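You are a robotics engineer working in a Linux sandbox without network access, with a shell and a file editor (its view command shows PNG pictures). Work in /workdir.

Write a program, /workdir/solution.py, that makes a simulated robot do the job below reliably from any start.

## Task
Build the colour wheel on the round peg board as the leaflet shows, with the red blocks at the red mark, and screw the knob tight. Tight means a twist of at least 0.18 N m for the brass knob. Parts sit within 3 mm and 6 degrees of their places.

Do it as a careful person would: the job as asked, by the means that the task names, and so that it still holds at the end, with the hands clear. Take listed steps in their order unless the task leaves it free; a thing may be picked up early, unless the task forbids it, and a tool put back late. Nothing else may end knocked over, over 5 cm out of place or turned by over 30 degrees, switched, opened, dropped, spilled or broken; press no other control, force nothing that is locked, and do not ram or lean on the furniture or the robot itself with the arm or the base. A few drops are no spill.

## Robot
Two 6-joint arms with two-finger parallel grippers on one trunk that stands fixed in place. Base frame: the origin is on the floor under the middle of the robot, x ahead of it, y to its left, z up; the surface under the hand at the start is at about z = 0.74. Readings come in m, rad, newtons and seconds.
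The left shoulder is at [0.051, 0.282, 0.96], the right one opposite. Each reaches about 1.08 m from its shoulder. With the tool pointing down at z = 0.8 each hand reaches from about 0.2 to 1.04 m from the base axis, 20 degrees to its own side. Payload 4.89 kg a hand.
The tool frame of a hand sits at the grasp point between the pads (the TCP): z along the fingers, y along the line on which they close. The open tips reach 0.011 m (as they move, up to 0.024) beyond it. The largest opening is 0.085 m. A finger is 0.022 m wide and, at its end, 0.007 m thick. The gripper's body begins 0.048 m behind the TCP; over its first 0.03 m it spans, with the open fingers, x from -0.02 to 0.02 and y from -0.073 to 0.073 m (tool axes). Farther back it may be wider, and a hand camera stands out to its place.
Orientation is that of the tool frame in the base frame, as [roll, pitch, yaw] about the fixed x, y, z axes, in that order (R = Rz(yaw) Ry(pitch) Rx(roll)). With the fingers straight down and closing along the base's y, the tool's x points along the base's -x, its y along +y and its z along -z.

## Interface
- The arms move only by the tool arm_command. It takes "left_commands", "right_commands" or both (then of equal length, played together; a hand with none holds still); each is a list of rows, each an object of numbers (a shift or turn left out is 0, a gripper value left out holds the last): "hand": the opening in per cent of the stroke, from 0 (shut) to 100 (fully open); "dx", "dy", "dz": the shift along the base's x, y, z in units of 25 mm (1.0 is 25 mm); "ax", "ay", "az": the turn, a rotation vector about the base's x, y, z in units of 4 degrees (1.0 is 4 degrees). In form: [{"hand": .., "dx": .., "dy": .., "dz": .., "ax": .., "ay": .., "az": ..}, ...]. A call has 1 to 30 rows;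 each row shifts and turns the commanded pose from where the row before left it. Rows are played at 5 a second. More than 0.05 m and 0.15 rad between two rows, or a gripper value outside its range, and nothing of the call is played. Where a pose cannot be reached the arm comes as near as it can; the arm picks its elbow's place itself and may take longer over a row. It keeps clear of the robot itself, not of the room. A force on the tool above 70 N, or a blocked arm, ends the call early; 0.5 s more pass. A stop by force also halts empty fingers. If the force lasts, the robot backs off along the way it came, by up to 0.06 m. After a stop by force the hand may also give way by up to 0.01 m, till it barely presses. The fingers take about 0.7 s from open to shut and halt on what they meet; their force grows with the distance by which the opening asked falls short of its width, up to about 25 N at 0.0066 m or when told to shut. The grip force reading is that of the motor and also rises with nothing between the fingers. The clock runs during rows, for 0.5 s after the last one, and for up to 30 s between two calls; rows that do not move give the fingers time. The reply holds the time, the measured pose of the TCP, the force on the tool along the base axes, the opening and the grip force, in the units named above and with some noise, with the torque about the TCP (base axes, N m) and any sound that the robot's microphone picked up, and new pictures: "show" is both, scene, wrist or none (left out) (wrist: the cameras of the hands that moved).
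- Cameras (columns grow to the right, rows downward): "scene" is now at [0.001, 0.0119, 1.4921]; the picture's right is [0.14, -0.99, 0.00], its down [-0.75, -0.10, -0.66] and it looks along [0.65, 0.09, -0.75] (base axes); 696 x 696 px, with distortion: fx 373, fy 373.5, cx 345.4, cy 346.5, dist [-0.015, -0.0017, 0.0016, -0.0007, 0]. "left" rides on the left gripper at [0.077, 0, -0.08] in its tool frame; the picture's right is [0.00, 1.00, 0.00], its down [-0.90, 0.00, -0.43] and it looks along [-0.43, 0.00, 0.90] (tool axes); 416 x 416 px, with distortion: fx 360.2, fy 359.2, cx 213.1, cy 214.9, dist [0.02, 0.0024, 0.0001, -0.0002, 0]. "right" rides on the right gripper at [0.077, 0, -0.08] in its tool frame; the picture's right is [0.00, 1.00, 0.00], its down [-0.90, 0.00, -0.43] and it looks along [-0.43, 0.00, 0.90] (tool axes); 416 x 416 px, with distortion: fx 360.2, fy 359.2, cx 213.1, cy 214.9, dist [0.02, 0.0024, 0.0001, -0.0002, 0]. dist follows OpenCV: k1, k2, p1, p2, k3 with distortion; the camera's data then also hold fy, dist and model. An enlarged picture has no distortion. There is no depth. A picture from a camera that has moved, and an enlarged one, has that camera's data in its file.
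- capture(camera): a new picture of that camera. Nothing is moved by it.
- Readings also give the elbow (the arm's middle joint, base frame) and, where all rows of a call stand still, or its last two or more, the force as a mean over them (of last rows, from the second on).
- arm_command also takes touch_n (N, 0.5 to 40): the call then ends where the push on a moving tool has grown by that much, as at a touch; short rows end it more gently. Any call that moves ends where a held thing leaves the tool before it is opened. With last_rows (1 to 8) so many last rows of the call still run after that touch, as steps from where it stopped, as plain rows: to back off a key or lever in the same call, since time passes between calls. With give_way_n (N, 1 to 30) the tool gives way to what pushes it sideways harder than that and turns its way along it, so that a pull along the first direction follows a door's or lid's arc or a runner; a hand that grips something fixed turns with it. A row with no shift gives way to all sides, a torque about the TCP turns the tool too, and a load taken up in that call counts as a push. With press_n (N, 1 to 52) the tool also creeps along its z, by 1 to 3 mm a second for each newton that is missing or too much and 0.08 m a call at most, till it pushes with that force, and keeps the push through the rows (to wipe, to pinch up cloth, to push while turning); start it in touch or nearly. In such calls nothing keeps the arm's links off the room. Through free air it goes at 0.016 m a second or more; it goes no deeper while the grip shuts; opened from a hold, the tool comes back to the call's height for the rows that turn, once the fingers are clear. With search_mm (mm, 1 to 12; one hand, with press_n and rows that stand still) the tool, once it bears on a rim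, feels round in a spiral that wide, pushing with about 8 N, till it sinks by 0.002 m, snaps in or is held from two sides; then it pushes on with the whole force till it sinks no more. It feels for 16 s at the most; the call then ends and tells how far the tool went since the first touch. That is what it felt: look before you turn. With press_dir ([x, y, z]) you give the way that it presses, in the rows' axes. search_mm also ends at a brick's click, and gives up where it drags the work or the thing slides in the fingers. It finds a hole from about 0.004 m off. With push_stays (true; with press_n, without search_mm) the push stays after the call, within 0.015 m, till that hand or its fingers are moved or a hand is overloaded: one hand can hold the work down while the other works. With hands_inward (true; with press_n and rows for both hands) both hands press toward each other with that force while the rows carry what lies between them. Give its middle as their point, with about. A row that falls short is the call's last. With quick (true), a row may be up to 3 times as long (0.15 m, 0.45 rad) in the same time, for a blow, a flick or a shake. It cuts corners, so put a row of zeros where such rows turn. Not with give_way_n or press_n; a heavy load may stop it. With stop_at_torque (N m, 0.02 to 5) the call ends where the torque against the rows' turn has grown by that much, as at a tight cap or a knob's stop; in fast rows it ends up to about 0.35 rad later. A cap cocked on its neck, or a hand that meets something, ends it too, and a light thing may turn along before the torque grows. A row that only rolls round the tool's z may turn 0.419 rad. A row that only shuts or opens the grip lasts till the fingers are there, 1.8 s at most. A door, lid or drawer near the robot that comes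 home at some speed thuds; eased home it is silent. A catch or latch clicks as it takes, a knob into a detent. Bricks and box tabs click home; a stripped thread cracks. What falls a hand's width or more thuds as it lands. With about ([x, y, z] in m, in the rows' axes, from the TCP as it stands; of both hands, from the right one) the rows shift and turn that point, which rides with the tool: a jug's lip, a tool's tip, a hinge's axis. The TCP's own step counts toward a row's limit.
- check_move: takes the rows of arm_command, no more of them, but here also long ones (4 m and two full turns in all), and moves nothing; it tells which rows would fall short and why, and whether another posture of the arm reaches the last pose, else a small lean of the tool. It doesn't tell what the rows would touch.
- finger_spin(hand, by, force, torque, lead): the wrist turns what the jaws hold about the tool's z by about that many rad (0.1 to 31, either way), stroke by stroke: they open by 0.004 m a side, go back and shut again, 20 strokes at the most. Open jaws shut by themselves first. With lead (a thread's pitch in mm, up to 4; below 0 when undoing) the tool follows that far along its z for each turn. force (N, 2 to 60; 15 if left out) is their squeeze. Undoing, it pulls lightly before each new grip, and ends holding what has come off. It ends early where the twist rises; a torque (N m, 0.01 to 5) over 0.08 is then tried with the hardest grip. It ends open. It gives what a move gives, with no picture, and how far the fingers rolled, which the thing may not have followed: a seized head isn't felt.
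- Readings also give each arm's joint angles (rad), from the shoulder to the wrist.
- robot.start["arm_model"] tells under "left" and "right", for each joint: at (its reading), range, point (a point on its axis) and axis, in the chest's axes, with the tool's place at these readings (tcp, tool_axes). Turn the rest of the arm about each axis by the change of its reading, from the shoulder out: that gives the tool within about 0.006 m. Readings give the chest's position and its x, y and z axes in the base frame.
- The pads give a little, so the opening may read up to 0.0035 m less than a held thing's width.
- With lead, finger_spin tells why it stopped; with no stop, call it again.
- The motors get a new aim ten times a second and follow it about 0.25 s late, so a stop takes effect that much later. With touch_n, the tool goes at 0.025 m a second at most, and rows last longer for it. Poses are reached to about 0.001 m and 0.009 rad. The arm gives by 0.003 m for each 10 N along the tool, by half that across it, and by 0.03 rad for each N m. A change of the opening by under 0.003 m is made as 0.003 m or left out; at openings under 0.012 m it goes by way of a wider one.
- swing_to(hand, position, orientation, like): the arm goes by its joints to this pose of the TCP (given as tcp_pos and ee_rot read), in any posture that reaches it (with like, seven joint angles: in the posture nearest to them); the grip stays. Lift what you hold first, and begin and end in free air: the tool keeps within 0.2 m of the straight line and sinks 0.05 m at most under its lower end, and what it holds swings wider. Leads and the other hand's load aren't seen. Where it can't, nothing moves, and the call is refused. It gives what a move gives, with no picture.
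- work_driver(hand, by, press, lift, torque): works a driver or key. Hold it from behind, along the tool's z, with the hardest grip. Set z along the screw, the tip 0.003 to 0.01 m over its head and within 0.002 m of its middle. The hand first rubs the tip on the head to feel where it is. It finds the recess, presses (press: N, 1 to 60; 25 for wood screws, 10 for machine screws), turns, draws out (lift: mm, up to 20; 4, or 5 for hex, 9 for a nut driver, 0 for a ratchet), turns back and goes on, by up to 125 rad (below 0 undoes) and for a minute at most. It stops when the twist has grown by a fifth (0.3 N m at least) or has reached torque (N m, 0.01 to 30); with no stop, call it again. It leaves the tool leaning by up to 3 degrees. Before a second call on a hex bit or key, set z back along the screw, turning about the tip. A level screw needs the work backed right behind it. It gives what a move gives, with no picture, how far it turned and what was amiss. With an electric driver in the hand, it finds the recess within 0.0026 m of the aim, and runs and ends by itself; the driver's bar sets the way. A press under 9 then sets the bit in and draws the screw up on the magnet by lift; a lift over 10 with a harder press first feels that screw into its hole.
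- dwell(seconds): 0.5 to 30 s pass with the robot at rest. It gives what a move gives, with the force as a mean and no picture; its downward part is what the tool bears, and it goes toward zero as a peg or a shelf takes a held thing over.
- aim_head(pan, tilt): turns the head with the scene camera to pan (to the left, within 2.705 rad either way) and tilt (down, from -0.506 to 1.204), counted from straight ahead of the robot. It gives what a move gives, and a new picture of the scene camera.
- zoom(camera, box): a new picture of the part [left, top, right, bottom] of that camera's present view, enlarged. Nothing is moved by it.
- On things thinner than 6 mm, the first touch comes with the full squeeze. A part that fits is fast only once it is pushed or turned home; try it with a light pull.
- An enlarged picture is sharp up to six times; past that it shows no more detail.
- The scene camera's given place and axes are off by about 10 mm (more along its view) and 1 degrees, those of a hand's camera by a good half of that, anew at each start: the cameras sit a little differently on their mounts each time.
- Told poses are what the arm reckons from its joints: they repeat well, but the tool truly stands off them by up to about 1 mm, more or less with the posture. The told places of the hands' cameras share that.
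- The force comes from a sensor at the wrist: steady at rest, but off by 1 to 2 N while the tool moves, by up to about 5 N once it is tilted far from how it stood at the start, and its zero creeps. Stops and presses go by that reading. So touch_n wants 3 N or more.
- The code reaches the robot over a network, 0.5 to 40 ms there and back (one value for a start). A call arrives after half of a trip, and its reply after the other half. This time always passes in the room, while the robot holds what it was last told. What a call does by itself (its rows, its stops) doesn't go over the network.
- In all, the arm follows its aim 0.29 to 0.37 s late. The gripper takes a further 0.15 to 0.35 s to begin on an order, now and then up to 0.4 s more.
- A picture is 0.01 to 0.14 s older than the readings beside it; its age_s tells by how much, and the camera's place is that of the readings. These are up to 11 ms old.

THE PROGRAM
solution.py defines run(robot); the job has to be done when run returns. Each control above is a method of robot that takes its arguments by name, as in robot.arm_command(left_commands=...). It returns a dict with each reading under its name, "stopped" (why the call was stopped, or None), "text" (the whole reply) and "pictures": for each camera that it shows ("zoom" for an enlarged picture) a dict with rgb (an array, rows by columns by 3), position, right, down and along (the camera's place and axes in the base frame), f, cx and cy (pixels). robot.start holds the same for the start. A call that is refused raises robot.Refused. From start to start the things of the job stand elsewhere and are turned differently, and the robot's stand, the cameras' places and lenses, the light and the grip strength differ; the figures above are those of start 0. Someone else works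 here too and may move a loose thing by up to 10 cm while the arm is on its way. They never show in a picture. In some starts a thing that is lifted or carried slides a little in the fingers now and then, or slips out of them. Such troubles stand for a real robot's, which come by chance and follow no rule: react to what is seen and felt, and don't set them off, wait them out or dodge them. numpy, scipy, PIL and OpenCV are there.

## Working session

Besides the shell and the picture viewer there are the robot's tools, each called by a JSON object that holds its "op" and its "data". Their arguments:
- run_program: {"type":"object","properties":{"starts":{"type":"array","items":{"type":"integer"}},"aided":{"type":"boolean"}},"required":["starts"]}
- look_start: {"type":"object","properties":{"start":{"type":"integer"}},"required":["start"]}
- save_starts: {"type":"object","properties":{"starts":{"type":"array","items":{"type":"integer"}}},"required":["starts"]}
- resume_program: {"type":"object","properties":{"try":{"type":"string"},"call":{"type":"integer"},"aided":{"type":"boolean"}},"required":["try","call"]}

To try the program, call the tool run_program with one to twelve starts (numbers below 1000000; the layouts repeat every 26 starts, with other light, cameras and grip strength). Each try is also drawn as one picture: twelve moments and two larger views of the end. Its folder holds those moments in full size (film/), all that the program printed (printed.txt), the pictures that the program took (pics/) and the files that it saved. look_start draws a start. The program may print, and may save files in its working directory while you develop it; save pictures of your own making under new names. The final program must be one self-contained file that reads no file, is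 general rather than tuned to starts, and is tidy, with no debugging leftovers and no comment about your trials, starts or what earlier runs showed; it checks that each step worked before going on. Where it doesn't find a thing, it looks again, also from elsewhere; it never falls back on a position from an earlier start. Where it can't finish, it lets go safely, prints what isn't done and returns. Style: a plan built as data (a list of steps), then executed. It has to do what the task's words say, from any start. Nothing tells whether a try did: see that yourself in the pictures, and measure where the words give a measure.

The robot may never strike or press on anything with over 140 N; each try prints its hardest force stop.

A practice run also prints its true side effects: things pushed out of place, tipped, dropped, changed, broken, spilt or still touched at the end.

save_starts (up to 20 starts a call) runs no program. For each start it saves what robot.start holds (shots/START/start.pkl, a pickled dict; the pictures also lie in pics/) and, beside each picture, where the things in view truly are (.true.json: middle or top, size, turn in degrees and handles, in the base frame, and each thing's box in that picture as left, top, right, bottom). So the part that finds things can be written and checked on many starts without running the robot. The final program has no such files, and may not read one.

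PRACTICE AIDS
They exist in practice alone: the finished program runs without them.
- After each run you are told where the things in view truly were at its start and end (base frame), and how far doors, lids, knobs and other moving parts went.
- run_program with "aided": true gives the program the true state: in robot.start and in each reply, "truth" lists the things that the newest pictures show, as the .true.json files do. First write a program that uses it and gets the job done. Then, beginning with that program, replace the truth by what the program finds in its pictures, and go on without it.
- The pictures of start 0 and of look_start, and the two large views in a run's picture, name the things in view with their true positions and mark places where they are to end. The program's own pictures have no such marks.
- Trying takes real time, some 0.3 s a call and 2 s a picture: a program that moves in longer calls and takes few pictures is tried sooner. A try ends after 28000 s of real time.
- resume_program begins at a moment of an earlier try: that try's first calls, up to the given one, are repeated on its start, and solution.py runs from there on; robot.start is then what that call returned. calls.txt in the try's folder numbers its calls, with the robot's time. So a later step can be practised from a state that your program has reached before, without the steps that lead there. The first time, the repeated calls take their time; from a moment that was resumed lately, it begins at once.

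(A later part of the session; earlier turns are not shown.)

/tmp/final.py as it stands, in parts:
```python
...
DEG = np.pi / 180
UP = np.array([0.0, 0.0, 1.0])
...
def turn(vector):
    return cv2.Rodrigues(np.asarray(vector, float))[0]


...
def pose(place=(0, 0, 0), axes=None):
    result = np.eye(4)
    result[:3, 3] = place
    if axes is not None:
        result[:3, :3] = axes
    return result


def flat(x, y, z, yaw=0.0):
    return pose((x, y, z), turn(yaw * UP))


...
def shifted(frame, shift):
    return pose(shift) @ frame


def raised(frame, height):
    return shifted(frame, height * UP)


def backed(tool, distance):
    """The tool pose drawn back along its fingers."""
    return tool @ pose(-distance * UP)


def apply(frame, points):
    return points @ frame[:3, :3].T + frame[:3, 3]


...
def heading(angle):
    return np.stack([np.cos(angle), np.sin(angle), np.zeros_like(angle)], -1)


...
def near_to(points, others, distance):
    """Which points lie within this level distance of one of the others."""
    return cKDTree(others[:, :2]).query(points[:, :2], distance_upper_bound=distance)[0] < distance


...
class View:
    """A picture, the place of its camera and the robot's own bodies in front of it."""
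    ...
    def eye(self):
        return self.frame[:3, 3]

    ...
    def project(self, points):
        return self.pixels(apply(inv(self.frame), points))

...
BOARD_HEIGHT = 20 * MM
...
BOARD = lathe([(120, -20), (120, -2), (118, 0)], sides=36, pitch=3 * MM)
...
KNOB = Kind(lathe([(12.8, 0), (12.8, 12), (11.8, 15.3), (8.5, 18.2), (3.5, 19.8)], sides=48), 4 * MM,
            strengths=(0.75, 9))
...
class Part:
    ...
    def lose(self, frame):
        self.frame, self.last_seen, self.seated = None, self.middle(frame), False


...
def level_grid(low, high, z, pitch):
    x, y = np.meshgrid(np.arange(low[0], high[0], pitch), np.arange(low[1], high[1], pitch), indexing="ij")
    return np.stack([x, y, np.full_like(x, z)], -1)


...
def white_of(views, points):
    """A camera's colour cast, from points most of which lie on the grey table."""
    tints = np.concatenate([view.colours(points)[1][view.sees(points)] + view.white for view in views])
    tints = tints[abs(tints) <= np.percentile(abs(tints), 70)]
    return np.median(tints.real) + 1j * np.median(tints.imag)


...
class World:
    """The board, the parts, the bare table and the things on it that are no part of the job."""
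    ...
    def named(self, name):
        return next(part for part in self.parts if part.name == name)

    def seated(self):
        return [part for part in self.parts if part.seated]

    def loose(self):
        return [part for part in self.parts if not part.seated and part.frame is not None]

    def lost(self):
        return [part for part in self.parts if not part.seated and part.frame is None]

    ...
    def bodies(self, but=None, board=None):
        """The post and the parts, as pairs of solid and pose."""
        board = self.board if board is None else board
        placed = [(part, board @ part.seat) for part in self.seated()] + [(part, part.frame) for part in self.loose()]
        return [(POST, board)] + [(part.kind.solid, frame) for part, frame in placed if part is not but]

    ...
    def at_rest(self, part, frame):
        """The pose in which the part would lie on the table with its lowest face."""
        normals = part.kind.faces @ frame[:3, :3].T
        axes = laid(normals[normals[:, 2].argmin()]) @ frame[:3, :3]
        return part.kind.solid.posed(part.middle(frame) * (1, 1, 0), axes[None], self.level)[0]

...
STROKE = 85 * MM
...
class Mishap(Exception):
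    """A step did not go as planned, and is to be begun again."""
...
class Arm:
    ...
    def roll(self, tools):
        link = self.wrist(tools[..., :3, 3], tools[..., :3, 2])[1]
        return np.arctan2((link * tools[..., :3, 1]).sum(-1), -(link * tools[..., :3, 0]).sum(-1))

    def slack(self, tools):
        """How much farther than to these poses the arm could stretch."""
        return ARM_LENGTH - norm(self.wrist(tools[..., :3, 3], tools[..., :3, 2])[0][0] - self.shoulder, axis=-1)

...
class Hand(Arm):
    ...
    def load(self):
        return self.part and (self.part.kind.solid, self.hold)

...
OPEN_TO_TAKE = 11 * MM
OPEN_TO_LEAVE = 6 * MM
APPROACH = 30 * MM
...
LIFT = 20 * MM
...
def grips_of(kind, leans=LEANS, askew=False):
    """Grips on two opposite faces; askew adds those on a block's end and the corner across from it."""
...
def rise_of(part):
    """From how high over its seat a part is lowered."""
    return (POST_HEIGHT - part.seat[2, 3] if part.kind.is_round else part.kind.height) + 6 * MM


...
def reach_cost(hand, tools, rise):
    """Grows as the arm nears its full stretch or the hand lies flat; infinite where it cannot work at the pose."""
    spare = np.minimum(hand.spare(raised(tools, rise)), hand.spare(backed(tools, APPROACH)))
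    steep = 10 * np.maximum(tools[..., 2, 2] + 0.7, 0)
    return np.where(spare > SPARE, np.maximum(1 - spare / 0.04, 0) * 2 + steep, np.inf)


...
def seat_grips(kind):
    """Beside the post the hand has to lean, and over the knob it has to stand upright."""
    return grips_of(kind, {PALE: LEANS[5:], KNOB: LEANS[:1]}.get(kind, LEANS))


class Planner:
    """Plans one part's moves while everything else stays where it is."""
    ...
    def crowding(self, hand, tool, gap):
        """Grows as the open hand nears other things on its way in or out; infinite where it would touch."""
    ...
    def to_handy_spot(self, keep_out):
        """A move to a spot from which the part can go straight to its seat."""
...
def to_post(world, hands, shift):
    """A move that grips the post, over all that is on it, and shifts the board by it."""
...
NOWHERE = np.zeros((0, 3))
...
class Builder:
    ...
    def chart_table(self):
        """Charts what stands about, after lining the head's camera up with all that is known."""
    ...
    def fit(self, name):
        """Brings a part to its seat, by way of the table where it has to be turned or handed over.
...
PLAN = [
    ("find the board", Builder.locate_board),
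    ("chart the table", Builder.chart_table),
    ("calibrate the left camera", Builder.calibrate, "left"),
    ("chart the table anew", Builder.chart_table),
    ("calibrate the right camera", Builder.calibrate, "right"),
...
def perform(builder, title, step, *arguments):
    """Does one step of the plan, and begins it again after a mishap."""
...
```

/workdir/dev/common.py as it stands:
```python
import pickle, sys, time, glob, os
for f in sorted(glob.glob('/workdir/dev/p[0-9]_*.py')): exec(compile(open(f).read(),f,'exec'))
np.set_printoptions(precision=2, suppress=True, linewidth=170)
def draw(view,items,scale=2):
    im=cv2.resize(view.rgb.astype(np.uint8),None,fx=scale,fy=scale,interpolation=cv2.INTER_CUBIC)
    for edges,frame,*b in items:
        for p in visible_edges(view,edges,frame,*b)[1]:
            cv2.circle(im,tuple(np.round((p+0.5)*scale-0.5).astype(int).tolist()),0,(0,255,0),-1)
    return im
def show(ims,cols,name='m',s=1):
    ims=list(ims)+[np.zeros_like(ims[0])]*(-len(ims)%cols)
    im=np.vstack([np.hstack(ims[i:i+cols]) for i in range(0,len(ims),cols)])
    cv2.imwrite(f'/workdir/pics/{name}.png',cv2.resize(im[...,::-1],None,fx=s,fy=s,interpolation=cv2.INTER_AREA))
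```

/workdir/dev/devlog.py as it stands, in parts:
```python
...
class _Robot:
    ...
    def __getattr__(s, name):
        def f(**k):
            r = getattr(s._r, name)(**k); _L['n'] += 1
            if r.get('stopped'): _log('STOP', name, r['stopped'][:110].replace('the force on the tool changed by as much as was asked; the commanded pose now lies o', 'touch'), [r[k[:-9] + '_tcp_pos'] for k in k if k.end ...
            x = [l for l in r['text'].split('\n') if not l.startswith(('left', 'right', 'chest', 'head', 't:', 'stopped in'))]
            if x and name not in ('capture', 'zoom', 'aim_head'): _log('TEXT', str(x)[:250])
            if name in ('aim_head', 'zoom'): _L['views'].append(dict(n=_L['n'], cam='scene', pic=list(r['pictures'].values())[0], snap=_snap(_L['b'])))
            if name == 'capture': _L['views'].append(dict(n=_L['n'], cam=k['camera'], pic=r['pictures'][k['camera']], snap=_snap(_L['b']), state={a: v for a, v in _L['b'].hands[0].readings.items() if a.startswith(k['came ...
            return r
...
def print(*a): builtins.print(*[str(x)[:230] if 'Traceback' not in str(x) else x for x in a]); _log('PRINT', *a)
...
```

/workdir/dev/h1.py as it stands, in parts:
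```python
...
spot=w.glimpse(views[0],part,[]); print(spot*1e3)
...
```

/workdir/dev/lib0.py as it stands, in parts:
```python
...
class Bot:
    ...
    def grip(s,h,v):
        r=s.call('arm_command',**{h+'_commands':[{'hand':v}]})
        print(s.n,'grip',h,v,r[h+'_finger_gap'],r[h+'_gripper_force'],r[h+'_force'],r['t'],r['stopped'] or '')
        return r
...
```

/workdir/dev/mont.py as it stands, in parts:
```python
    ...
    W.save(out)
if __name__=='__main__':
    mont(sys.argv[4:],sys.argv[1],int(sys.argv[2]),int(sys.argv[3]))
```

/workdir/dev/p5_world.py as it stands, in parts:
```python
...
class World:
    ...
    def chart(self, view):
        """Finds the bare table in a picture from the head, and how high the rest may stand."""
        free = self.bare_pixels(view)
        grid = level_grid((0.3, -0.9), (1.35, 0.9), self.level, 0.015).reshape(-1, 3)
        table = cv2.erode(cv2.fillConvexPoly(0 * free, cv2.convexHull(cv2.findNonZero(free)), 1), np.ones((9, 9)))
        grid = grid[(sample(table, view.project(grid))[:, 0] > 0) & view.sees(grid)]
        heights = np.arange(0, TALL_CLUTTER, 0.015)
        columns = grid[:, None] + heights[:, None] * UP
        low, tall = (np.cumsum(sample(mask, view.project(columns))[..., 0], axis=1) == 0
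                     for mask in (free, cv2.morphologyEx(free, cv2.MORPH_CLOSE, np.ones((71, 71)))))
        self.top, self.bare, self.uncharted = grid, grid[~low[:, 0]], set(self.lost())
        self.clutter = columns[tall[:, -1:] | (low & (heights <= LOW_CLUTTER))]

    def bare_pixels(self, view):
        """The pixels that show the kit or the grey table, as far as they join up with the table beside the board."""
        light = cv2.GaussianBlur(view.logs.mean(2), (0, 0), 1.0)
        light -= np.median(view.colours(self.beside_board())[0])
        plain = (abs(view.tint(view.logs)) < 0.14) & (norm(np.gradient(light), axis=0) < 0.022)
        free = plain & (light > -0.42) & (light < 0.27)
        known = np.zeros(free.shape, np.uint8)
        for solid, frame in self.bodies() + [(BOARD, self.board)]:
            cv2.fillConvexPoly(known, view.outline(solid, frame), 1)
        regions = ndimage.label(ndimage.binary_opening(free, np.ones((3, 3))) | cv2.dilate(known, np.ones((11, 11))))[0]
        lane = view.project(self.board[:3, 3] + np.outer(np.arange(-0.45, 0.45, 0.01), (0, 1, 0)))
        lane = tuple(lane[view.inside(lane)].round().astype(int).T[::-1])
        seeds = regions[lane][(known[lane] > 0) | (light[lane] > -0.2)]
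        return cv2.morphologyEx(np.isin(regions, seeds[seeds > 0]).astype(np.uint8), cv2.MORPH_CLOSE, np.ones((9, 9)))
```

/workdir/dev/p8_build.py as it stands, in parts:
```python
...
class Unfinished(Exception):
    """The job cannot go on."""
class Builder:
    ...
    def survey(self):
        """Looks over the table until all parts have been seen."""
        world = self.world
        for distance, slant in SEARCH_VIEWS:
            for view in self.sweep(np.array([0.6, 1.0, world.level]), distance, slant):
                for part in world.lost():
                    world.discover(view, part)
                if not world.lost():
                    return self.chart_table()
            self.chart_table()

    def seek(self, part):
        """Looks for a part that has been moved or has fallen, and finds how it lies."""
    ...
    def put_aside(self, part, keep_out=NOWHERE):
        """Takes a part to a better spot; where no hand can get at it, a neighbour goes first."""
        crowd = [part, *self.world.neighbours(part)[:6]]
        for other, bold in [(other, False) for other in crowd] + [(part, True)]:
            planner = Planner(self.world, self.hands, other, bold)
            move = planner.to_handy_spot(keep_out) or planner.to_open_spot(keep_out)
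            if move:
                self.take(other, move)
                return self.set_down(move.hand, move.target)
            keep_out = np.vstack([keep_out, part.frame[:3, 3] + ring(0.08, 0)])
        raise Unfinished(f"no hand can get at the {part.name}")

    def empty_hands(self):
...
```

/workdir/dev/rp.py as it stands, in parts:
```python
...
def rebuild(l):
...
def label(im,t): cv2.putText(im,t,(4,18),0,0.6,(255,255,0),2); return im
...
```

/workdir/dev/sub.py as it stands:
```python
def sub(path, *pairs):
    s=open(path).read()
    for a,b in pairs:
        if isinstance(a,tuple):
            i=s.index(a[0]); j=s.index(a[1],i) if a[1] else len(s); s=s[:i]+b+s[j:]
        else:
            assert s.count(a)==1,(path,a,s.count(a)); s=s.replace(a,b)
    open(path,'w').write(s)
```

```bash
cd /workdir/runs; cat 038_start21/pics/008_left.json; echo; cat 038_start21/pics/083_zoom.json; echo; ls 038_start21/pics | grep png | tr '\n' ' '; echo; grep -n -A12 'TAKE deep yellow' 040_start21/log.txt | cut -c1-200 | head -40; python3 - <<'E'
import pickle
s=pickle.load(open('/workdir/shots/21/start.pkl','rb'))
print({k:(v if k not in('pictures','text','arm_model') else '..') for k,v in s.items()})
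print({k:(v if k!='rgb' else v.shape) for k,v in s['pictures']['left'].items()})
E
```

```text
{"position": [0.7199, 0.0927, 1.0689], "right": [0.3351, 0.9411, 0.0453], "down": [0.9074, -0.3352, 0.2532], "along": [0.2535, -0.0438, -0.9663], "f": 360.2, "cx": 213.1, "cy": 214.9, "fy": 359.2, "dist": [0.02, 0.0024, 0.0001, -0.0002, 0], "model": "radial", "age_s": 0.025}
{"position": [0.0057, 0.0095, 1.4987], "right": [0.103, -0.9947, 0.0], "down": [-0.7012, -0.0726, -0.7092], "along": [0.7054, 0.0731, -0.705], "f": 578.1, "cx": 347.2, "cy": 349.3, "age_s": 0.054}
000_left.png 000_right.png 000_scene.png 003_scene.png 004_zoom.png 005_scene.png 006_zoom.png 008_left.png 011_left.png 013_left.png 015_left.png 018_left.png 020_left.png 022_left.png 025_scene.png 026_zoom.png 028_right.png 031_right.png 033_right.png 035_right.png 038_right.png 040_right.png 042_right.png 046_left.png 049_left.png 051_left.png 054_left.png 056_left.png 059_left.png 061_left.png 064_left.png 066_left.png 070_right.png 072_right.png 075_right.png 077_right.png 079_right.png 082_scene.png 083_zoom.png 085_left.png 093_left.png 099_left.png 101_left.png 109_left.png 114_left.png 
17:[119 171s] TAKE deep yellow block [1083.3   411.14  739.68] up+0 left -45/+0>-45/+0 w 36 to [0.77 0.36] cost 7 up+0
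18-[127 186s]   hold True [ 0.27 -0.49 -0.05] mm [-0.15  0.01 -0.04] deg gap 0.0365 sup 0.82
19:[131 193s] TAKE deep yellow block [765.   360.   739.68] up+0 left +15/+0>+15/+0 w 36 to [0.81 0.02] cost 1 up+0
20-[140 209s]   hold True [ 0.31 -0.1  -0.18] mm [ 0.08 -0.01 -0.09] deg gap 0.0365 sup 0.91
21-[140 209s]   board True [-0.08  0.08 -0.14] mm [0. 0. 0.] deg sup 0.83 n 227
22-[142 213s]   insert True -0.1 mm F [-0.3, 0.6, 0.7] aim-tool [-0.13  0.46 -0.08] mm [-0.   -0.04 -0.03] deg
23-[145 216s]   board True [-0.15  0.31  0.05] mm [0.   0.   0.02] deg sup 0.87 n 401
24-[145 216s]   seat deep yellow block True 1 sup 1.00 n 105 [ 0.02  0.12  0.81  0.6   0.49 -0.03]
25-[145 216s] TAKE deep green block [868.58 327.23 739.68] up+0 left +15/+0>+15/+0 w 36 to [0.87 0.04] cost 1 up+0
26-[153 230s]   hold True [ 0.61  0.06 -0.89] mm [ 0.11 -0.02 -0.08] deg gap 0.0365 sup 0.90
27-[153 230s]   board True [-0.15 -0.42 -0.22] mm [ 0.  0. -0.] deg sup 0.87 n 253
28-[155 234s]   insert True -0.4 mm F [-0.9, 1.1, 1.0] aim-tool [-0.15  0.5   0.16] mm [ 0.15 -0.06 -0.01] deg
29-[158 237s]   board True [ 0.22 -0.19  0.18] mm [ 0.  0. -0.] deg sup 0.89 n 422
30-[158 237s]   seat deep green block True 1 sup 0.82 n 86 [ 0.02 -0.1   1.6   0.23  0.21 -0.01]
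31-[158 237s] TAKE deep teal block [933.62 477.66 739.68] up+0 left +25/+0>+25/+0 w 36 to [0.93 0.47] cost 3 up+0
{'stopped': None, 'text': '..', 't': 0.0, 'left_tcp_pos': [0.6435, 0.3294, 1.0234], 'left_ee_rot': [3.141, 0.0, 3.14], 'left_force': [0.0, 0.0, 0.0], 'left_torque': [0.0, 0.0, 0.0], 'left_finger_gap': 0.0851, 'left_gripper_force': 0.0, 'left_joint angles': [-0.075, 0.234, 0.0, 1.618, 1.85, 1.571, -0.077], 'left_elbow': [0.1591, 0.42, 1.3741], 'right_tcp_pos': [0.5322, -0.1753, 1.0424], 'right_ee_rot': [3.142, 0.0, 3.14], 'right_force': [0.0, 0.0, 0.0], 'right_torque': [0.0, 0.0, 0.0], 'right_finger_gap': 0.0851, 'right_gripper_force': 0.1, 'right_joint angles': [0.223, 0.084, 0.0, 1.744, 1.827, 1.571, 0.225], 'right_elbow': [0.093, -0.4048, 1.3841], 'chest position': [0.0001, -0.0, 0.9601], 'chest axes': [[1.0, -0.0004, 0.0], [0.0004, 1.0, 0.0], [0.0, 0.0, 1.0]], 'head pan, tilt': [0.113, 0.625], 'pictures': '..', 'arm_model': '..'}
{'position': array([0.5674, 0.3303, 1.1025]), 'right': array([0.0027, 1.    , 0.001 ]), 'down': array([ 0.9026, -0.0029,  0.4305]), 'along': array([ 4.305e-01, -3.000e-04, -9.026e-01]), 'f': 360.2, 'cx': 213.1, 'cy': 214.9, 'fy': 359.2, 'dist': array([ 0.02  ,  0.0024,  0.0001, -0.0002,  0.    ]), 'model': 'radial', 'age_s': 0.046, 'rgb': (416, 416, 3)}
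```

```bash
cd /workdir/dev && cat > replay.py <<'E'
"""Replays a run from its saved pictures with an ideal arm: from replay import *; b = replay(run, start)"""
from common import *
import json
class Done(BaseException): pass
class Fake:
    class Refused(Exception): pass
    def __init__(s, run, n):
        s.start = pickle.load(open(f'/workdir/shots/{n}/start.pkl', 'rb'))
        s.files = [f for f in sorted(glob.glob(f'/workdir/runs/{run}/pics/*.png')) if '/000_' not in f]
        s.r = {k: v for k, v in s.start.items() if k.startswith(('left', 'right'))}
        s.lens = {h: inv(s.tool(h)) @ View(s.start['pictures'][h], np.eye(4)).told for h in ('left', 'right')}
    def tool(s, h): return pose(s.r[h + '_tcp_pos'], Rotation.from_euler('xyz', s.r[h + '_ee_rot']).as_matrix())
    def put(s, h, t): s.r[h + '_tcp_pos'] = list(t[:3, 3]); s.r[h + '_ee_rot'] = list(Rotation.from_matrix(t[:3, :3]).as_euler('xyz'))
    def pic(s, cam):
        if not s.files: raise Done()
        f = s.files.pop(0); assert cam in f, (cam, f); s.last = f
        p = {k: np.array(v) if isinstance(v, list) else v for k, v in json.load(open(f[:-3] + 'json')).items()}
        p['rgb'] = cv2.imread(f)[..., ::-1].copy()
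        if cam in s.lens:
            t = View(p, np.eye(4)).told @ inv(s.lens[cam]); d = norm((t - s.tool(cam))[:3, 3])
            if d > 0.005: print('diverged', f[-14:], d)
            s.put(cam, t)
        return dict(s.r, stopped=None, pictures={cam: p})
    def capture(s, camera): return s.pic(camera)
    def aim_head(s, **k): return s.pic('scene')
    def zoom(s, **k): return s.pic('zoom')
    def arm_command(s, **k):
        for h in s.lens:
            for r in k.get(h + '_commands', []):
                t = s.tool(h); s.put(h, pose(t[:3, 3] + 0.025 * np.array([r['dx'], r['dy'], r['dz']]), turn(4 * DEG * np.array([r['ax'], r['ay'], r['az']])) @ t[:3, :3]))
                if 'hand' in r: s.r[h + '_finger_gap'] = r['hand'] * STROKE / 100 or 0.0365
        return dict(s.r, stopped=None)
def replay(run, n):
    b = Builder(Fake(run, n)); ch = b.world.chart
    def chart(v): b.chart_view = v; ch(v)
    b.world.chart = chart
    try:
        for row in PLAN: perform(b, *row)
    except (Unfinished, Done) as e: print('ended', repr(e), b.robot.last[-14:])
    del b.world.chart
    return b
E
cat > m1.py <<'E'
from replay import *
b=replay('038_start21',21); w=b.world; p=w.named('deep yellow block'); print(p.frame, w.level, w.board[:3,3])
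pickle.dump((w,b.chart_view),open('/tmp/w21.pkl','wb'))
pl=Planner(w,b.hands,p); h=b.hands[0]
for g in grips_of(p.kind,askew=True):
    t=p.frame@g.tool; c=reach_cost(h,t,LIFT)
    if h.slack(t)>-0.01: print('w %.0f'%(g.width*1e3),'slack %.1f'%(h.slack(t)*1e3),'roll %.2f'%h.roll(t),'reach',c,'crowd',pl.crowding(h,t,g.width+OPEN_TO_TAKE))
v=b.chart_view; im=cv2.resize(v.rgb.astype(np.uint8),None,fx=2,fy=2)
for pts,col in ((w.bare,(0,255,0)),(w.clutter[w.clutter[:,2]<w.level+.001],(255,0,0)),(w.clutter[w.clutter[:,2]>w.level+.28]*(1,1,0)+(0,0,w.level),(0,0,255))):
    for q in v.project(pts): cv2.circle(im,tuple((q*2+.5).astype(int).tolist()),2,col,-1)
show([im[300:1050]],1)
E
time python3 m1.py
```

```text
ended Unfinished('no hand can get at the deep yellow block') s/114_left.png
[[-0.24 -0.97  0.    1.08]
 [ 0.97 -0.24  0.    0.41]
 [ 0.    0.    1.    0.74]
 [ 0.    0.    0.    1.  ]] 0.73982196658982 [0.79 0.09 0.76]
w 36 slack 1.1 roll -0.12 reach inf crowd inf
w 36 slack 26.9 roll -0.11 reach 0.6131705611754283 crowd inf
w 36 slack 44.9 roll -0.10 reach 0.0 crowd inf
w 36 slack 1.1 roll 3.02 reach inf crowd inf
w 36 slack 26.9 roll 3.03 reach inf crowd inf
w 36 slack 44.9 roll 3.04 reach inf crowd inf
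real	0m30.869s
user	0m50.617s
sys	0m1.155s
```

View /workdir/pics/m.png

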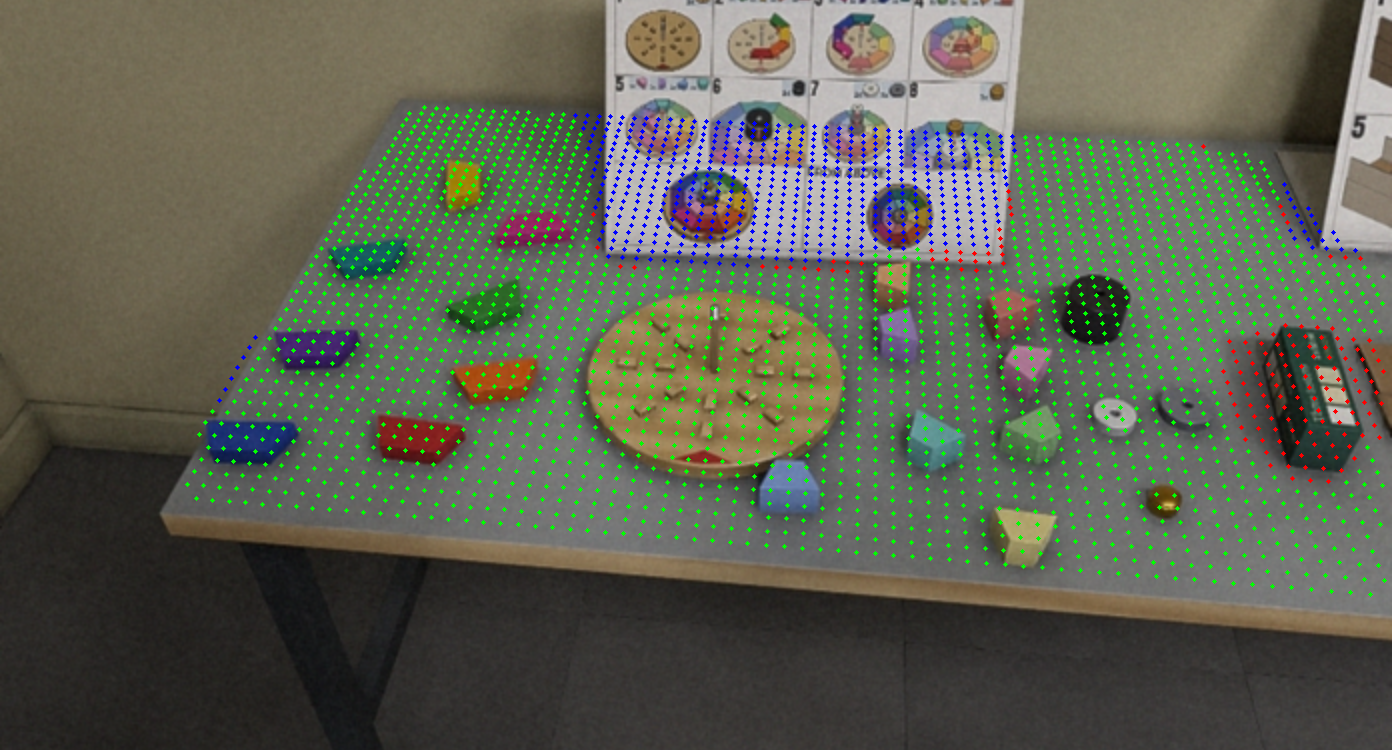

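```bash
cd /workdir/dev && nproc && cat par.sh && cat > m2.py <<'E'
from replay import *
w,v=pickle.load(open('/tmp/w21.pkl','rb')); b=Builder(Fake('038_start21',21)); b.world=w; p=w.named('deep yellow block')
print('sliver',np.unique(w.clutter[w.clutter[:,1]>0.45][:,:2],axis=0).tolist())
w.clutter=w.clutter[w.clutter[:,1]<0.45]
m=Planner(w,b.hands,p).to_handy_spot(NOWHERE); print(m and (m.hand.side,m.cost))
E
python3 m2.py
cat > m3.py <<'E'
"""collects (world, view) of the charts of recorded runs"""
from replay import *
import copy
k,n=int(sys.argv[1]),int(sys.argv[2]); os.makedirs('/tmp/charts',exist_ok=True)
from rp import load,rebuild
runs=sorted(glob.glob('/workdir/runs/03[01237]_*')+glob.glob('/workdir/runs/04*_start*')+glob.glob('/workdir/runs/038_*'))[k::n]
for d in runs:
    name=d.split('/')[-1]; out=[]; s=int(name.split('start')[1])
    if name.startswith('038'):
        b=Builder(Fake(name,s)); inner=World.chart
        def chart(w,v): out.append((copy.deepcopy(w),v)); inner(w,v)
        World.chart=chart
        try:
            for row in PLAN[:6]: perform(b,*row)
        except BaseException as e: print(name,repr(e))
        World.chart=inner
    else:
        L=load(name)
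        for i,l in enumerate(L):
            if l['cam']=='scene' and 'dist' not in l['pic'] and l['snap']['board'] is not None and i>2:
                w,v,_=rebuild(l); point=w.board[:3,3]-BOARD_HEIGHT*UP
                v.white=white_of([v],level_grid(point-(0.15,0.4,0),point+(0.15,0.4,0),point[2],0.01).reshape(-1,3))
                b=Builder.__new__(Builder); b.world=w; b.stand_clear=lambda:0; b.head_view=lambda *a,**k:v; b.refind_board=lambda:0
                try: b.chart_table(); out.append((w,v))
                except Mishap: pass
    pickle.dump(out,open(f'/tmp/charts/{name}.pkl','wb')); print(name,len(out),end='; ',flush=True)
E
N=$(nproc); time (for k in $(seq 0 $((N-1))); do OMP_NUM_THREADS=1 OPENBLAS_NUM_THREADS=1 python3 m3.py $k $N & done; wait); du -sh /tmp/charts
```

```text
2
#!/bin/sh
export OMP_NUM_THREADS=1 OPENBLAS_NUM_THREADS=1
s=$1; shift
python3 $s 0 2 "$@" > /tmp/a.txt 2>&1 & python3 $s 1 2 "$@" > /tmp/b.txt 2>&1; wait; cat /tmp/a.txt /tmp/b.txt | cut -c1-250
sliver [[0.7200000000000004, 0.5550000000000014], [0.7350000000000003, 0.5550000000000014], [0.7500000000000004, 0.5550000000000014], [0.7650000000000003, 0.5550000000000014], [0.7800000000000005, 0.5550000000000014], [0.7950000000000004, 0.5550000000000014], [0.8100000000000005, 0.5550000000000014]]
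('left', np.float64(4.367964782856569))
030_start13 3; 030_start12 3; 030_start15 3; 030_start14 3; 031_start13 0; 032_start130 3; 032_start132 3; 032_start131 6; 032_start134 3; 032_start136 3; 032_start133 6; 033_start138 4; 032_start135 3; 033_start140 4; 032_start137 3; 033_start142 3; 033_start139 4; 033_start144 3; 033_start141 4; 037_start182 3; 033_start143 3; 037_start184 3; 033_start145 3; 037_start186 3; 037_start183 3; 037_start190 4; 037_start185 3; 037_start193 3; 037_start188 3; 037_start196 3; 037_start191 4; 037_start195 3; 037_start197 3; calibrate the left camera: the left camera's pictures of the board do not agree
diverged s/084_left.png 0.05640666318215139
find the parts: the left arm falls short
038_start16 AssertionError(('left', '/workdir/runs/038_start16/pics/088_right.png'))
038_start16 2; 038_start17 4; 038_start18 4; 038_start19 3; 038_start21 3; calibrate the left camera: the left camera's pictures of the board do not agree
038_start20 3; 038_start23 3; diverged s/054_left.png 0.020667400471528524
find the parts: the left arm falls short
diverged s/056_left.png 0.25685131368495223
find the parts: the left arm falls short
diverged s/059_left.png 0.34967322476310103
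find the parts: the left arm falls short
diverged s/061_left.png 0.38635547716544755
find the parts: the left arm falls short
diverged s/064_left.png 0.41971327505010214
find the parts: the left arm falls short
diverged s/066_left.png 0.41575845585259447
find the parts: the left arm falls short
038_start22 AssertionError(('left', '/workdir/runs/038_start22/pics/070_right.png'))
038_start22 2; 038_start25 4; 038_start24 3; 040_start21 4; 2.4G	/tmp/charts
real	2m53.666s
user	5m13.312s
sys	0m6.234s
```

```bash
cd /workdir/dev && cat > m4.py <<'E'
from replay import *
ims=[]
for f in sorted(glob.glob('/tmp/charts/*.pkl'),key=lambda f:int(f[:-4].split('start')[1])%26):
    out=pickle.load(open(f,'rb'))
    if len(out)<3: continue
    w,v=next(((w,v) for w,v in out if not w.lost()),out[2]); w.chart(v)
    im=np.zeros((60,122,3),np.uint8)
    for pts,col in ((w.bare,(90,90,90)),(w.clutter,(255,0,0)),(w.clutter[w.clutter[:,2]>w.level+.2],(0,120,255)),(np.array([p.frame[:3,3] for p in w.loose()]+[w.board[:3,3]]),(255,255,0))):
        im[np.clip(((1.36-pts[:,0])/.015).round().astype(int),0,59),((0.9-pts[:,1])/.015).round().astype(int)]=col
    im=cv2.resize(im,None,fx=2,fy=2,interpolation=0); s=int(f[:-4].split('start')[1]); cv2.putText(im,'%d/%d'%(s%26,s),(0,117),0,.4,(255,255,255),1); ims.append(im)
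show(ims,6)
E
time python3 m4.py
```

```text
real	0m4.395s
user	0m2.445s
sys	0m1.835s
```

View /workdir/pics/m.png

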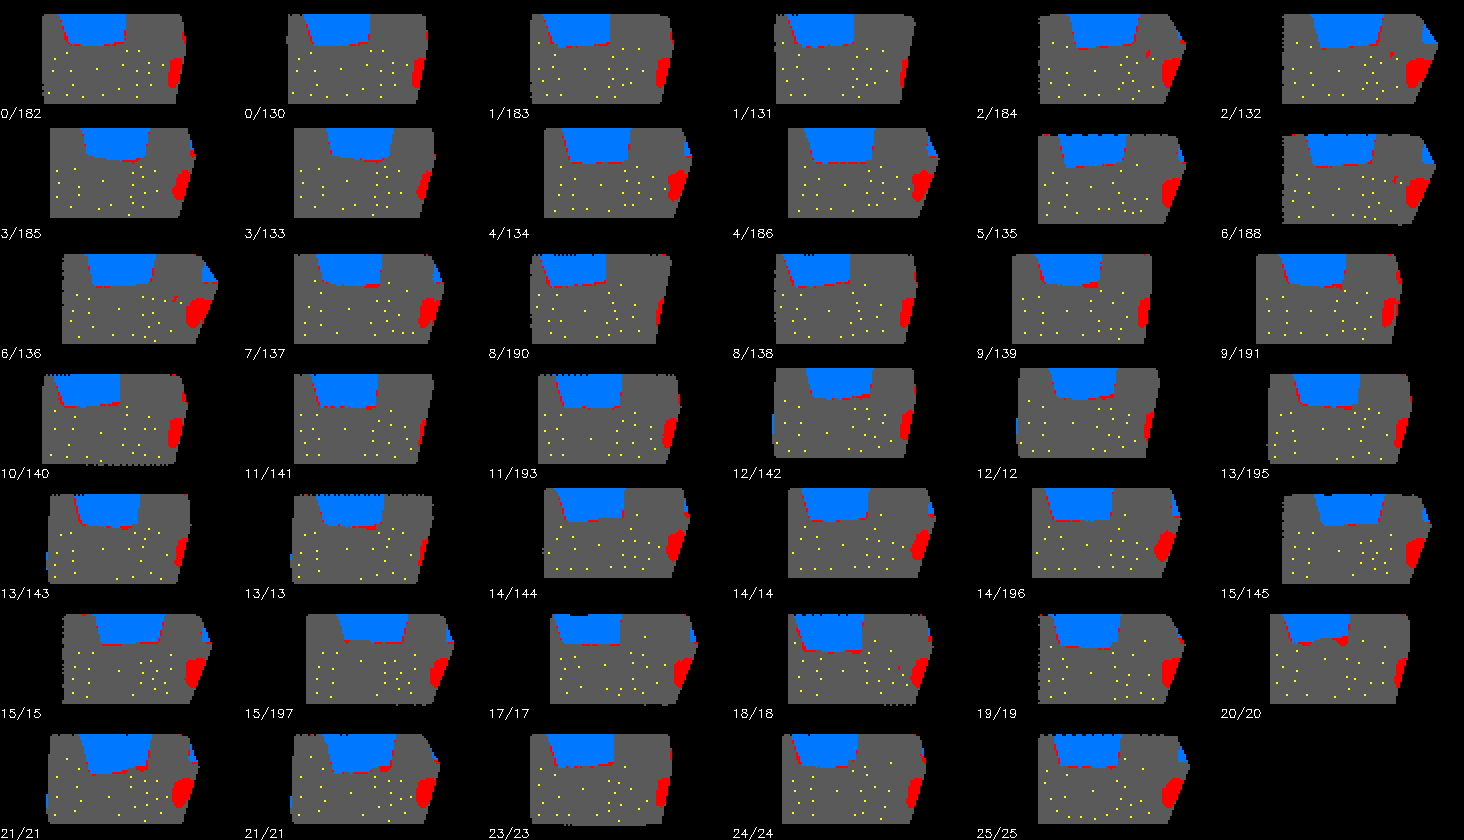

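```bash
cd /workdir/dev && python3 - <<'E'
from sub import sub
sub('p5_world.py',
('''        free = self.bare_pixels(view)
        grid = level_grid((0.3, -0.9), (1.35, 0.9), self.level, 0.015).reshape(-1, 3)
        table = cv2.erode(cv2.fillConvexPoly(0 * free, cv2.convexHull(cv2.findNonZero(free)), 1), np.ones((9, 9)))
''','''        free, outline = self.bare_pixels(view)
        grid = level_grid((0.3, -0.9), (1.35, 0.9), self.level, 0.015).reshape(-1, 3)
        table = cv2.erode(cv2.fillConvexPoly(0 * free, outline, 1), np.ones((9, 9)))
'''),
('''        """The pixels that show the kit or the grey table, as far as they join up with the table beside the board."""
''','''        """The pixels that show the kit or the grey table around the board, and the table's outline.

        A part at the table's edge shows beyond it, so the kit does not count toward the outline.
        """
'''),
('''        regions = ndimage.label(ndimage.binary_opening(free, np.ones((3, 3))) | cv2.dilate(known, np.ones((11, 11))))[0]
''','''        covered = cv2.dilate(known, np.ones((11, 11))) > 0
        regions = ndimage.label(ndimage.binary_opening(free, np.ones((3, 3))) | covered)[0]
'''),
('''        return cv2.morphologyEx(np.isin(regions, seeds[seeds > 0]).astype(np.uint8), cv2.MORPH_CLOSE, np.ones((9, 9)))
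''','''        joined = np.isin(regions, seeds[seeds > 0]).astype(np.uint8)
        outline = cv2.convexHull(cv2.findNonZero(joined * ~covered))
        return cv2.morphologyEx(joined, cv2.MORPH_CLOSE, np.ones((9, 9))), outline
'''))
sub('p8_build.py',
('''        """Takes a part to a better spot; where no hand can get at it, a neighbour goes first."""
''','''        """Takes a part to a better spot.

        Where no hand can get at it, a neighbour goes first; failing that, table and part are looked at anew.
        """
'''),
('''        raise Unfinished(f"no hand can get at the {part.name}")
''','''        self.chart_table()
        part.lose(part.frame)
        raise Mishap(f"no hand can get at the {part.name}")
'''))
E
python3 m4.py; head -c 2500 h1.py; echo ......; head -c 1500 g3.py
```

```text
from b12 import *
run,ns,name=sys.argv[1],[int(x) for x in sys.argv[2].split(',')],sys.argv[3]
L=[l for l in load(run) if l['n'] in ns]
w=rebuild(L[0])[0]; _,w.clutter,w.bare,w.top=pickle.loads(raw_state(run))
views=[rebuild(l)[1] for l in L]; part=w.named(name)
spot=w.glimpse(views[0],part,[]); print(spot*1e3)
kind,bodies=part.kind,w.bodies(part)
middles = w.room(part, spot + np.mgrid[-48:49:3, -48:49:3, -40:41:4].reshape(3, -1).T * MM)
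middles = middles[middles[:, 2] > w.level]
guesses = search_pose(views, part, middles, w.level)[:3]
near = norm(middles - part.middle(guesses[0][0]), axis=1) < 9 * MM
fits=[]
for guess, score in guesses + search_pose(views, part, middles[near], w.level)[:4]:
    f=fit_pose(views, kind.solid.edges, guess, LOOSE_PLAY, (6, 4, 2.5, 1.5), bodies, pose(part.middle(guess))); fits.append((f,score))
    print('%.2f %.2f'%(score,f.support),f.count,part.middle(f.frame)*1e3,f.frame[:3,2],[looks_like(v,part,f.frame,bodies) for v in views])
fit, score = max(fits, key=lambda pair: pair[0].support + 3 * pair[1])
ims=[draw(v,[(kind.solid.edges,fit.frame,bodies)],1) for v in views]
ims+=[np.dstack([(Clues(v,part).like.reshape(416,416)*255).astype(np.uint8)]*3) for v in views]
show(ims,4)
for v in views:
    mid=part.middle(fit.frame); inner=mid+.7*(apply(fit.frame,kind.solid.skin[::3])-mid); inner=inner[v.sees(inner,bodies)]
    light,t=v.colours(inner); around=v.colours(mid+ring(kind.solid.radius+20*MM,0))[0]
    print(np.median(abs(t)),np.exp(np.percentile(light,65)-np.median(around)))
......
from common import *
out={**pickle.load(open('/tmp/col0.pkl','rb')),**pickle.load(open('/tmp/col1.pkl','rb'))}
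for p in kit():
    A=[np.array(S[p.name],float) for S in out.values() if p.name in S]; M=np.array([np.median(a,0) for a in A]); X=np.vstack(A)
    print('%-18s'%p.name,'hue run-medians %+.0f..%+.0f all %+.0f..%+.0f'%(M[:,0].min(),M[:,0].max(),*np.percentile(X[:,0],(2,98))) if not p.kind.is_bored else 'shade %.2f..%.2f all %.2f..%.2f'%(M[:,2].min(),M[:,2].max(),*np.percentile(X[:,2],(2,98))),'| str %.2f..%.2f all %.2f..%.2f'%(M[:,1].min(),M[:,1].max(),*np.percentile(X[:,1],(2,98))),'| like %.2f worst run %.2f'%(X[:,3].mean(),min(a[:,3].mean() for a in A)))
```

View /workdir/pics/m.png

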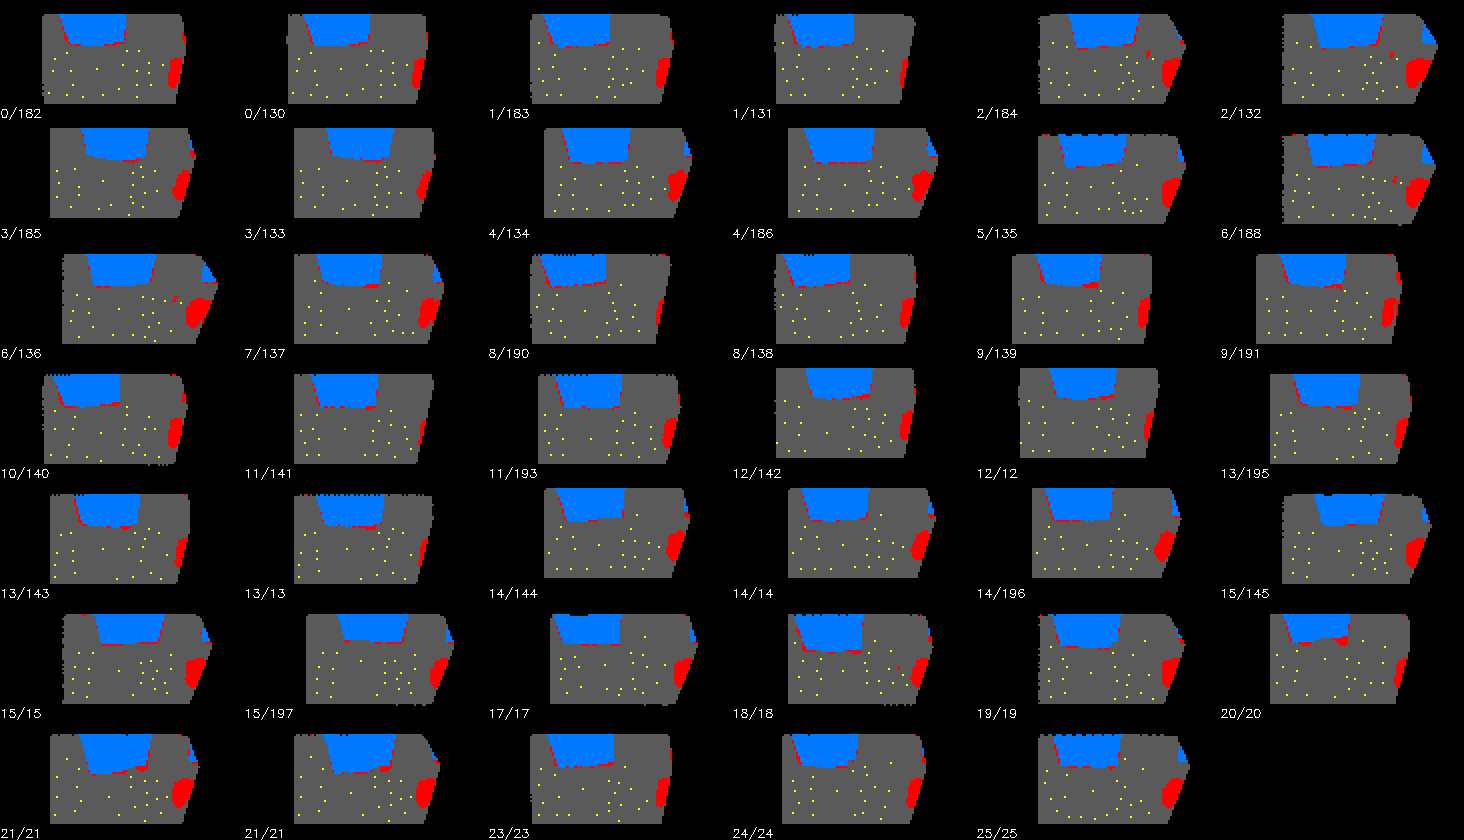

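```bash
cd /workdir/dev && cat > m5.py <<'E'
from replay import *
ws={}
for f in sorted(glob.glob('/tmp/charts/*.pkl')):
    out=pickle.load(open(f,'rb')); s=int(f[:-4].split('start')[1])
    for w,v in out:
        if not w.lost() and not w.seated(): w.chart(v); ws[s%26]=(w.level,w.board,w.clutter,w.bare,w.top,[p.frame for p in w.parts]); break
pickle.dump(ws,open('/tmp/ws.pkl','wb')); print(sorted(ws))
E
python3 m5.py
cat > m6.py <<'E'
"""planning only: every part, and the board, is moved by someone else"""
from replay import *
ws=pickle.load(open('/tmp/ws.pkl','rb'))
class Sim(Builder):
    def __init__(s,n):
        super().__init__(Fake('none',n)); w=s.world; w.level,w.board,w.clutter,w.bare,w.top,fr=ws[n]; s.moves=0
        for p,f in zip(w.parts,fr): p.frame=f
        s.origin=w.board
    def take_stock(s): pass
    def chart_table(s): pass
    def take(s,p,m): s.p=p; p.seated=False; s.moves+=1; s.robot.put(m.hand.side,m.target@m.grip.tool); m.hand.readings.update(s.robot.r)
    def put_in(s,h,t): s.p.seated=True; s.p.frame=None
    def set_down(s,h,t): s.p.frame=s.world.at_rest(s.p,t)
    def pull_post(s,sh):
        if to_post(s.world,s.hands,sh) is None: raise Unfinished('post')
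        s.world.board=shifted(s.world.board,sh)
def jiggle(w,frame,solid,but,rng):
    others=[apply(f,so.skin) for so,f in w.bodies(but)[1:]]+([apply(w.board,BOARD.skin)] if but else [])+[w.clutter[w.clutter[:,2]>w.level+.04]]
    for _ in range(200):
        f=shifted(frame,rng.uniform(.03,.1)*heading(rng.uniform(0,2*np.pi)))@flat(0,0,0,rng.uniform(-25,25)*DEG); pts=apply(f,solid.skin)
        if near_to(pts,w.top,.015).all() and not near_to(pts,np.vstack(others),.012).any(): return f
    return frame
if __name__=='__main__':
    k,n=int(sys.argv[1]),int(sys.argv[2])
    for lay in sorted(ws)[k::n]:
        for seed in range(int(sys.argv[3]),int(sys.argv[4])):
            b=Sim(lay); w=b.world; rng=np.random.default_rng(lay*100+seed); t=time.time(); fails=[]
            if seed%2: w.board=b.origin=jiggle(w,w.board,BOARD,None,rng)
            for p in w.parts:
                if seed: p.frame=jiggle(w,p.frame,p.kind.solid,p,rng)
                f=p.frame
                try: b.fit(p.name)
                except (Mishap,Unfinished) as e:
                    tall=w.clutter[w.clutter[:,2]>w.level+.2]
                    fails.append('%s %s d %.3f leaflet %.0f'%(e,f[:2,3],min(norm(f[:2,3]-h.shoulder[:2]) for h in b.hands),1e3*norm(tall[:,:2]-f[:2,3],axis=1).min())); p.seated=True; p.frame=None
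                    if 'board' in str(e) or 'post' in str(e): break
            if fails or b.moves>30: print(lay,seed,b.moves,'%.0fs'%(time.time()-t),fails,flush=True)
    print('done')
E
time timeout 560 ./par.sh m6.py 0 4
```

```text
[0, 1, 2, 3, 4, 5, 6, 7, 8, 9, 10, 11, 12, 13, 14, 15, 17, 18, 19, 20, 21, 23, 24, 25]
2 3 22 3s ['no hand can get at the deep yellow block [1.13 0.29] d 1.079 leaflet 115']
8 2 22 4s ['no hand can get at the pale red block [ 1.04 -0.02] d 1.063 leaflet 60']
8 3 20 3s ['no hand can get at the pale red block [ 1.1  -0.14] d 1.076 leaflet 173']
10 1 22 5s ['no hand can get at the pale red block [ 1.07 -0.08] d 1.070 leaflet 98']
17 2 23 9s ['no hand can get at the black hub [ 1.16 -0.3 ] d 1.104 leaflet 221']
19 2 23 5s ['no hand can get at the grey disc [ 1.13 -0.34] d 1.074 leaflet 178']
19 3 22 5s ['no hand can get at the grey disc [ 1.15 -0.38] d 1.088 leaflet 218']
24 1 23 4s ['no hand can get at the pale red block [ 1.11 -0.06] d 1.109 leaflet 43']
done
1 1 20 2s ['no hand can get at the deep yellow block [1.12 0.54] d 1.069 leaflet 95']
18 2 21 3s ['no hand can get at the pale red block [ 1.15 -0.18] d 1.113 leaflet 121']
25 3 45 53s ['no hand can get at the pale red block [ 1.13 -0.25] d 1.081 leaflet 85', 'the brass knob cannot be brought to its seat [ 0.63 -0.44] d 0.570 leaflet 470']
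done
real	3m39.877s
user	6m4.572s
sys	0m9.368s
```

```bash
cd /workdir/dev && cat > m7.py <<'E'
from m6 import *
lay,seed=25,3
b=Sim(lay); w=b.world; rng=np.random.default_rng(lay*100+seed)
w.board=b.origin=jiggle(w,w.board,BOARD,None,rng); print(w.board[:3,3]*1e3)
for p in w.parts:
    p.frame=jiggle(w,p.frame,p.kind.solid,p,rng)
    if p.kind is KNOB: break
    try: b.fit(p.name)
    except Mishap: p.seated=True; p.frame=None
print(w.board[:3,3]*1e3); tall=w.clutter[w.clutter[:,2]>w.level+.2]; print(norm(tall[:,:2]-w.board[:2,3],axis=1).min())
pl=Planner(w,b.hands,p)
for h in b.hands:
    for g in seat_grips(KNOB)[::3]:
        t=w.board@p.seat@g.tool; print(h.side,'slack %.1f'%(1e3*h.slack(raised(t,rise_of(p)))),'%.1f'%(1e3*h.slack(backed(t,APPROACH))),'roll %.1f'%h.roll(t),reach_cost(h,t,rise_of(p)),pl.crowding(h,t,g.width+OPEN_TO_LEAVE))
E
python3 m7.py
```

```text
[865.89  10.96 760.38]
[865.89  10.96 760.38]
0.1541593214370077
left slack 8.0 4.0 roll -2.2 inf 0
left slack 8.0 4.0 roll -3.0 inf 0
left slack 8.0 4.0 roll 2.5 inf 0
left slack 8.0 4.0 roll 1.7 inf 0
left slack 8.0 4.0 roll 0.9 inf 0
left slack 8.0 4.0 roll 0.1 inf 0
left slack 8.0 4.0 roll -0.6 inf 0
left slack 8.0 4.0 roll -1.4 inf 0
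right slack -2.3 -6.3 roll -1.5 inf 0
right slack -2.3 -6.3 roll -2.3 inf 0
right slack -2.3 -6.3 roll -3.1 inf 0
right slack -2.3 -6.3 roll 2.4 inf 0
right slack -2.3 -6.3 roll 1.6 inf 0
right slack -2.3 -6.3 roll 0.8 inf 0
right slack -2.3 -6.3 roll 0.0 inf 0
right slack -2.3 -6.3 roll -0.8 inf 0
```

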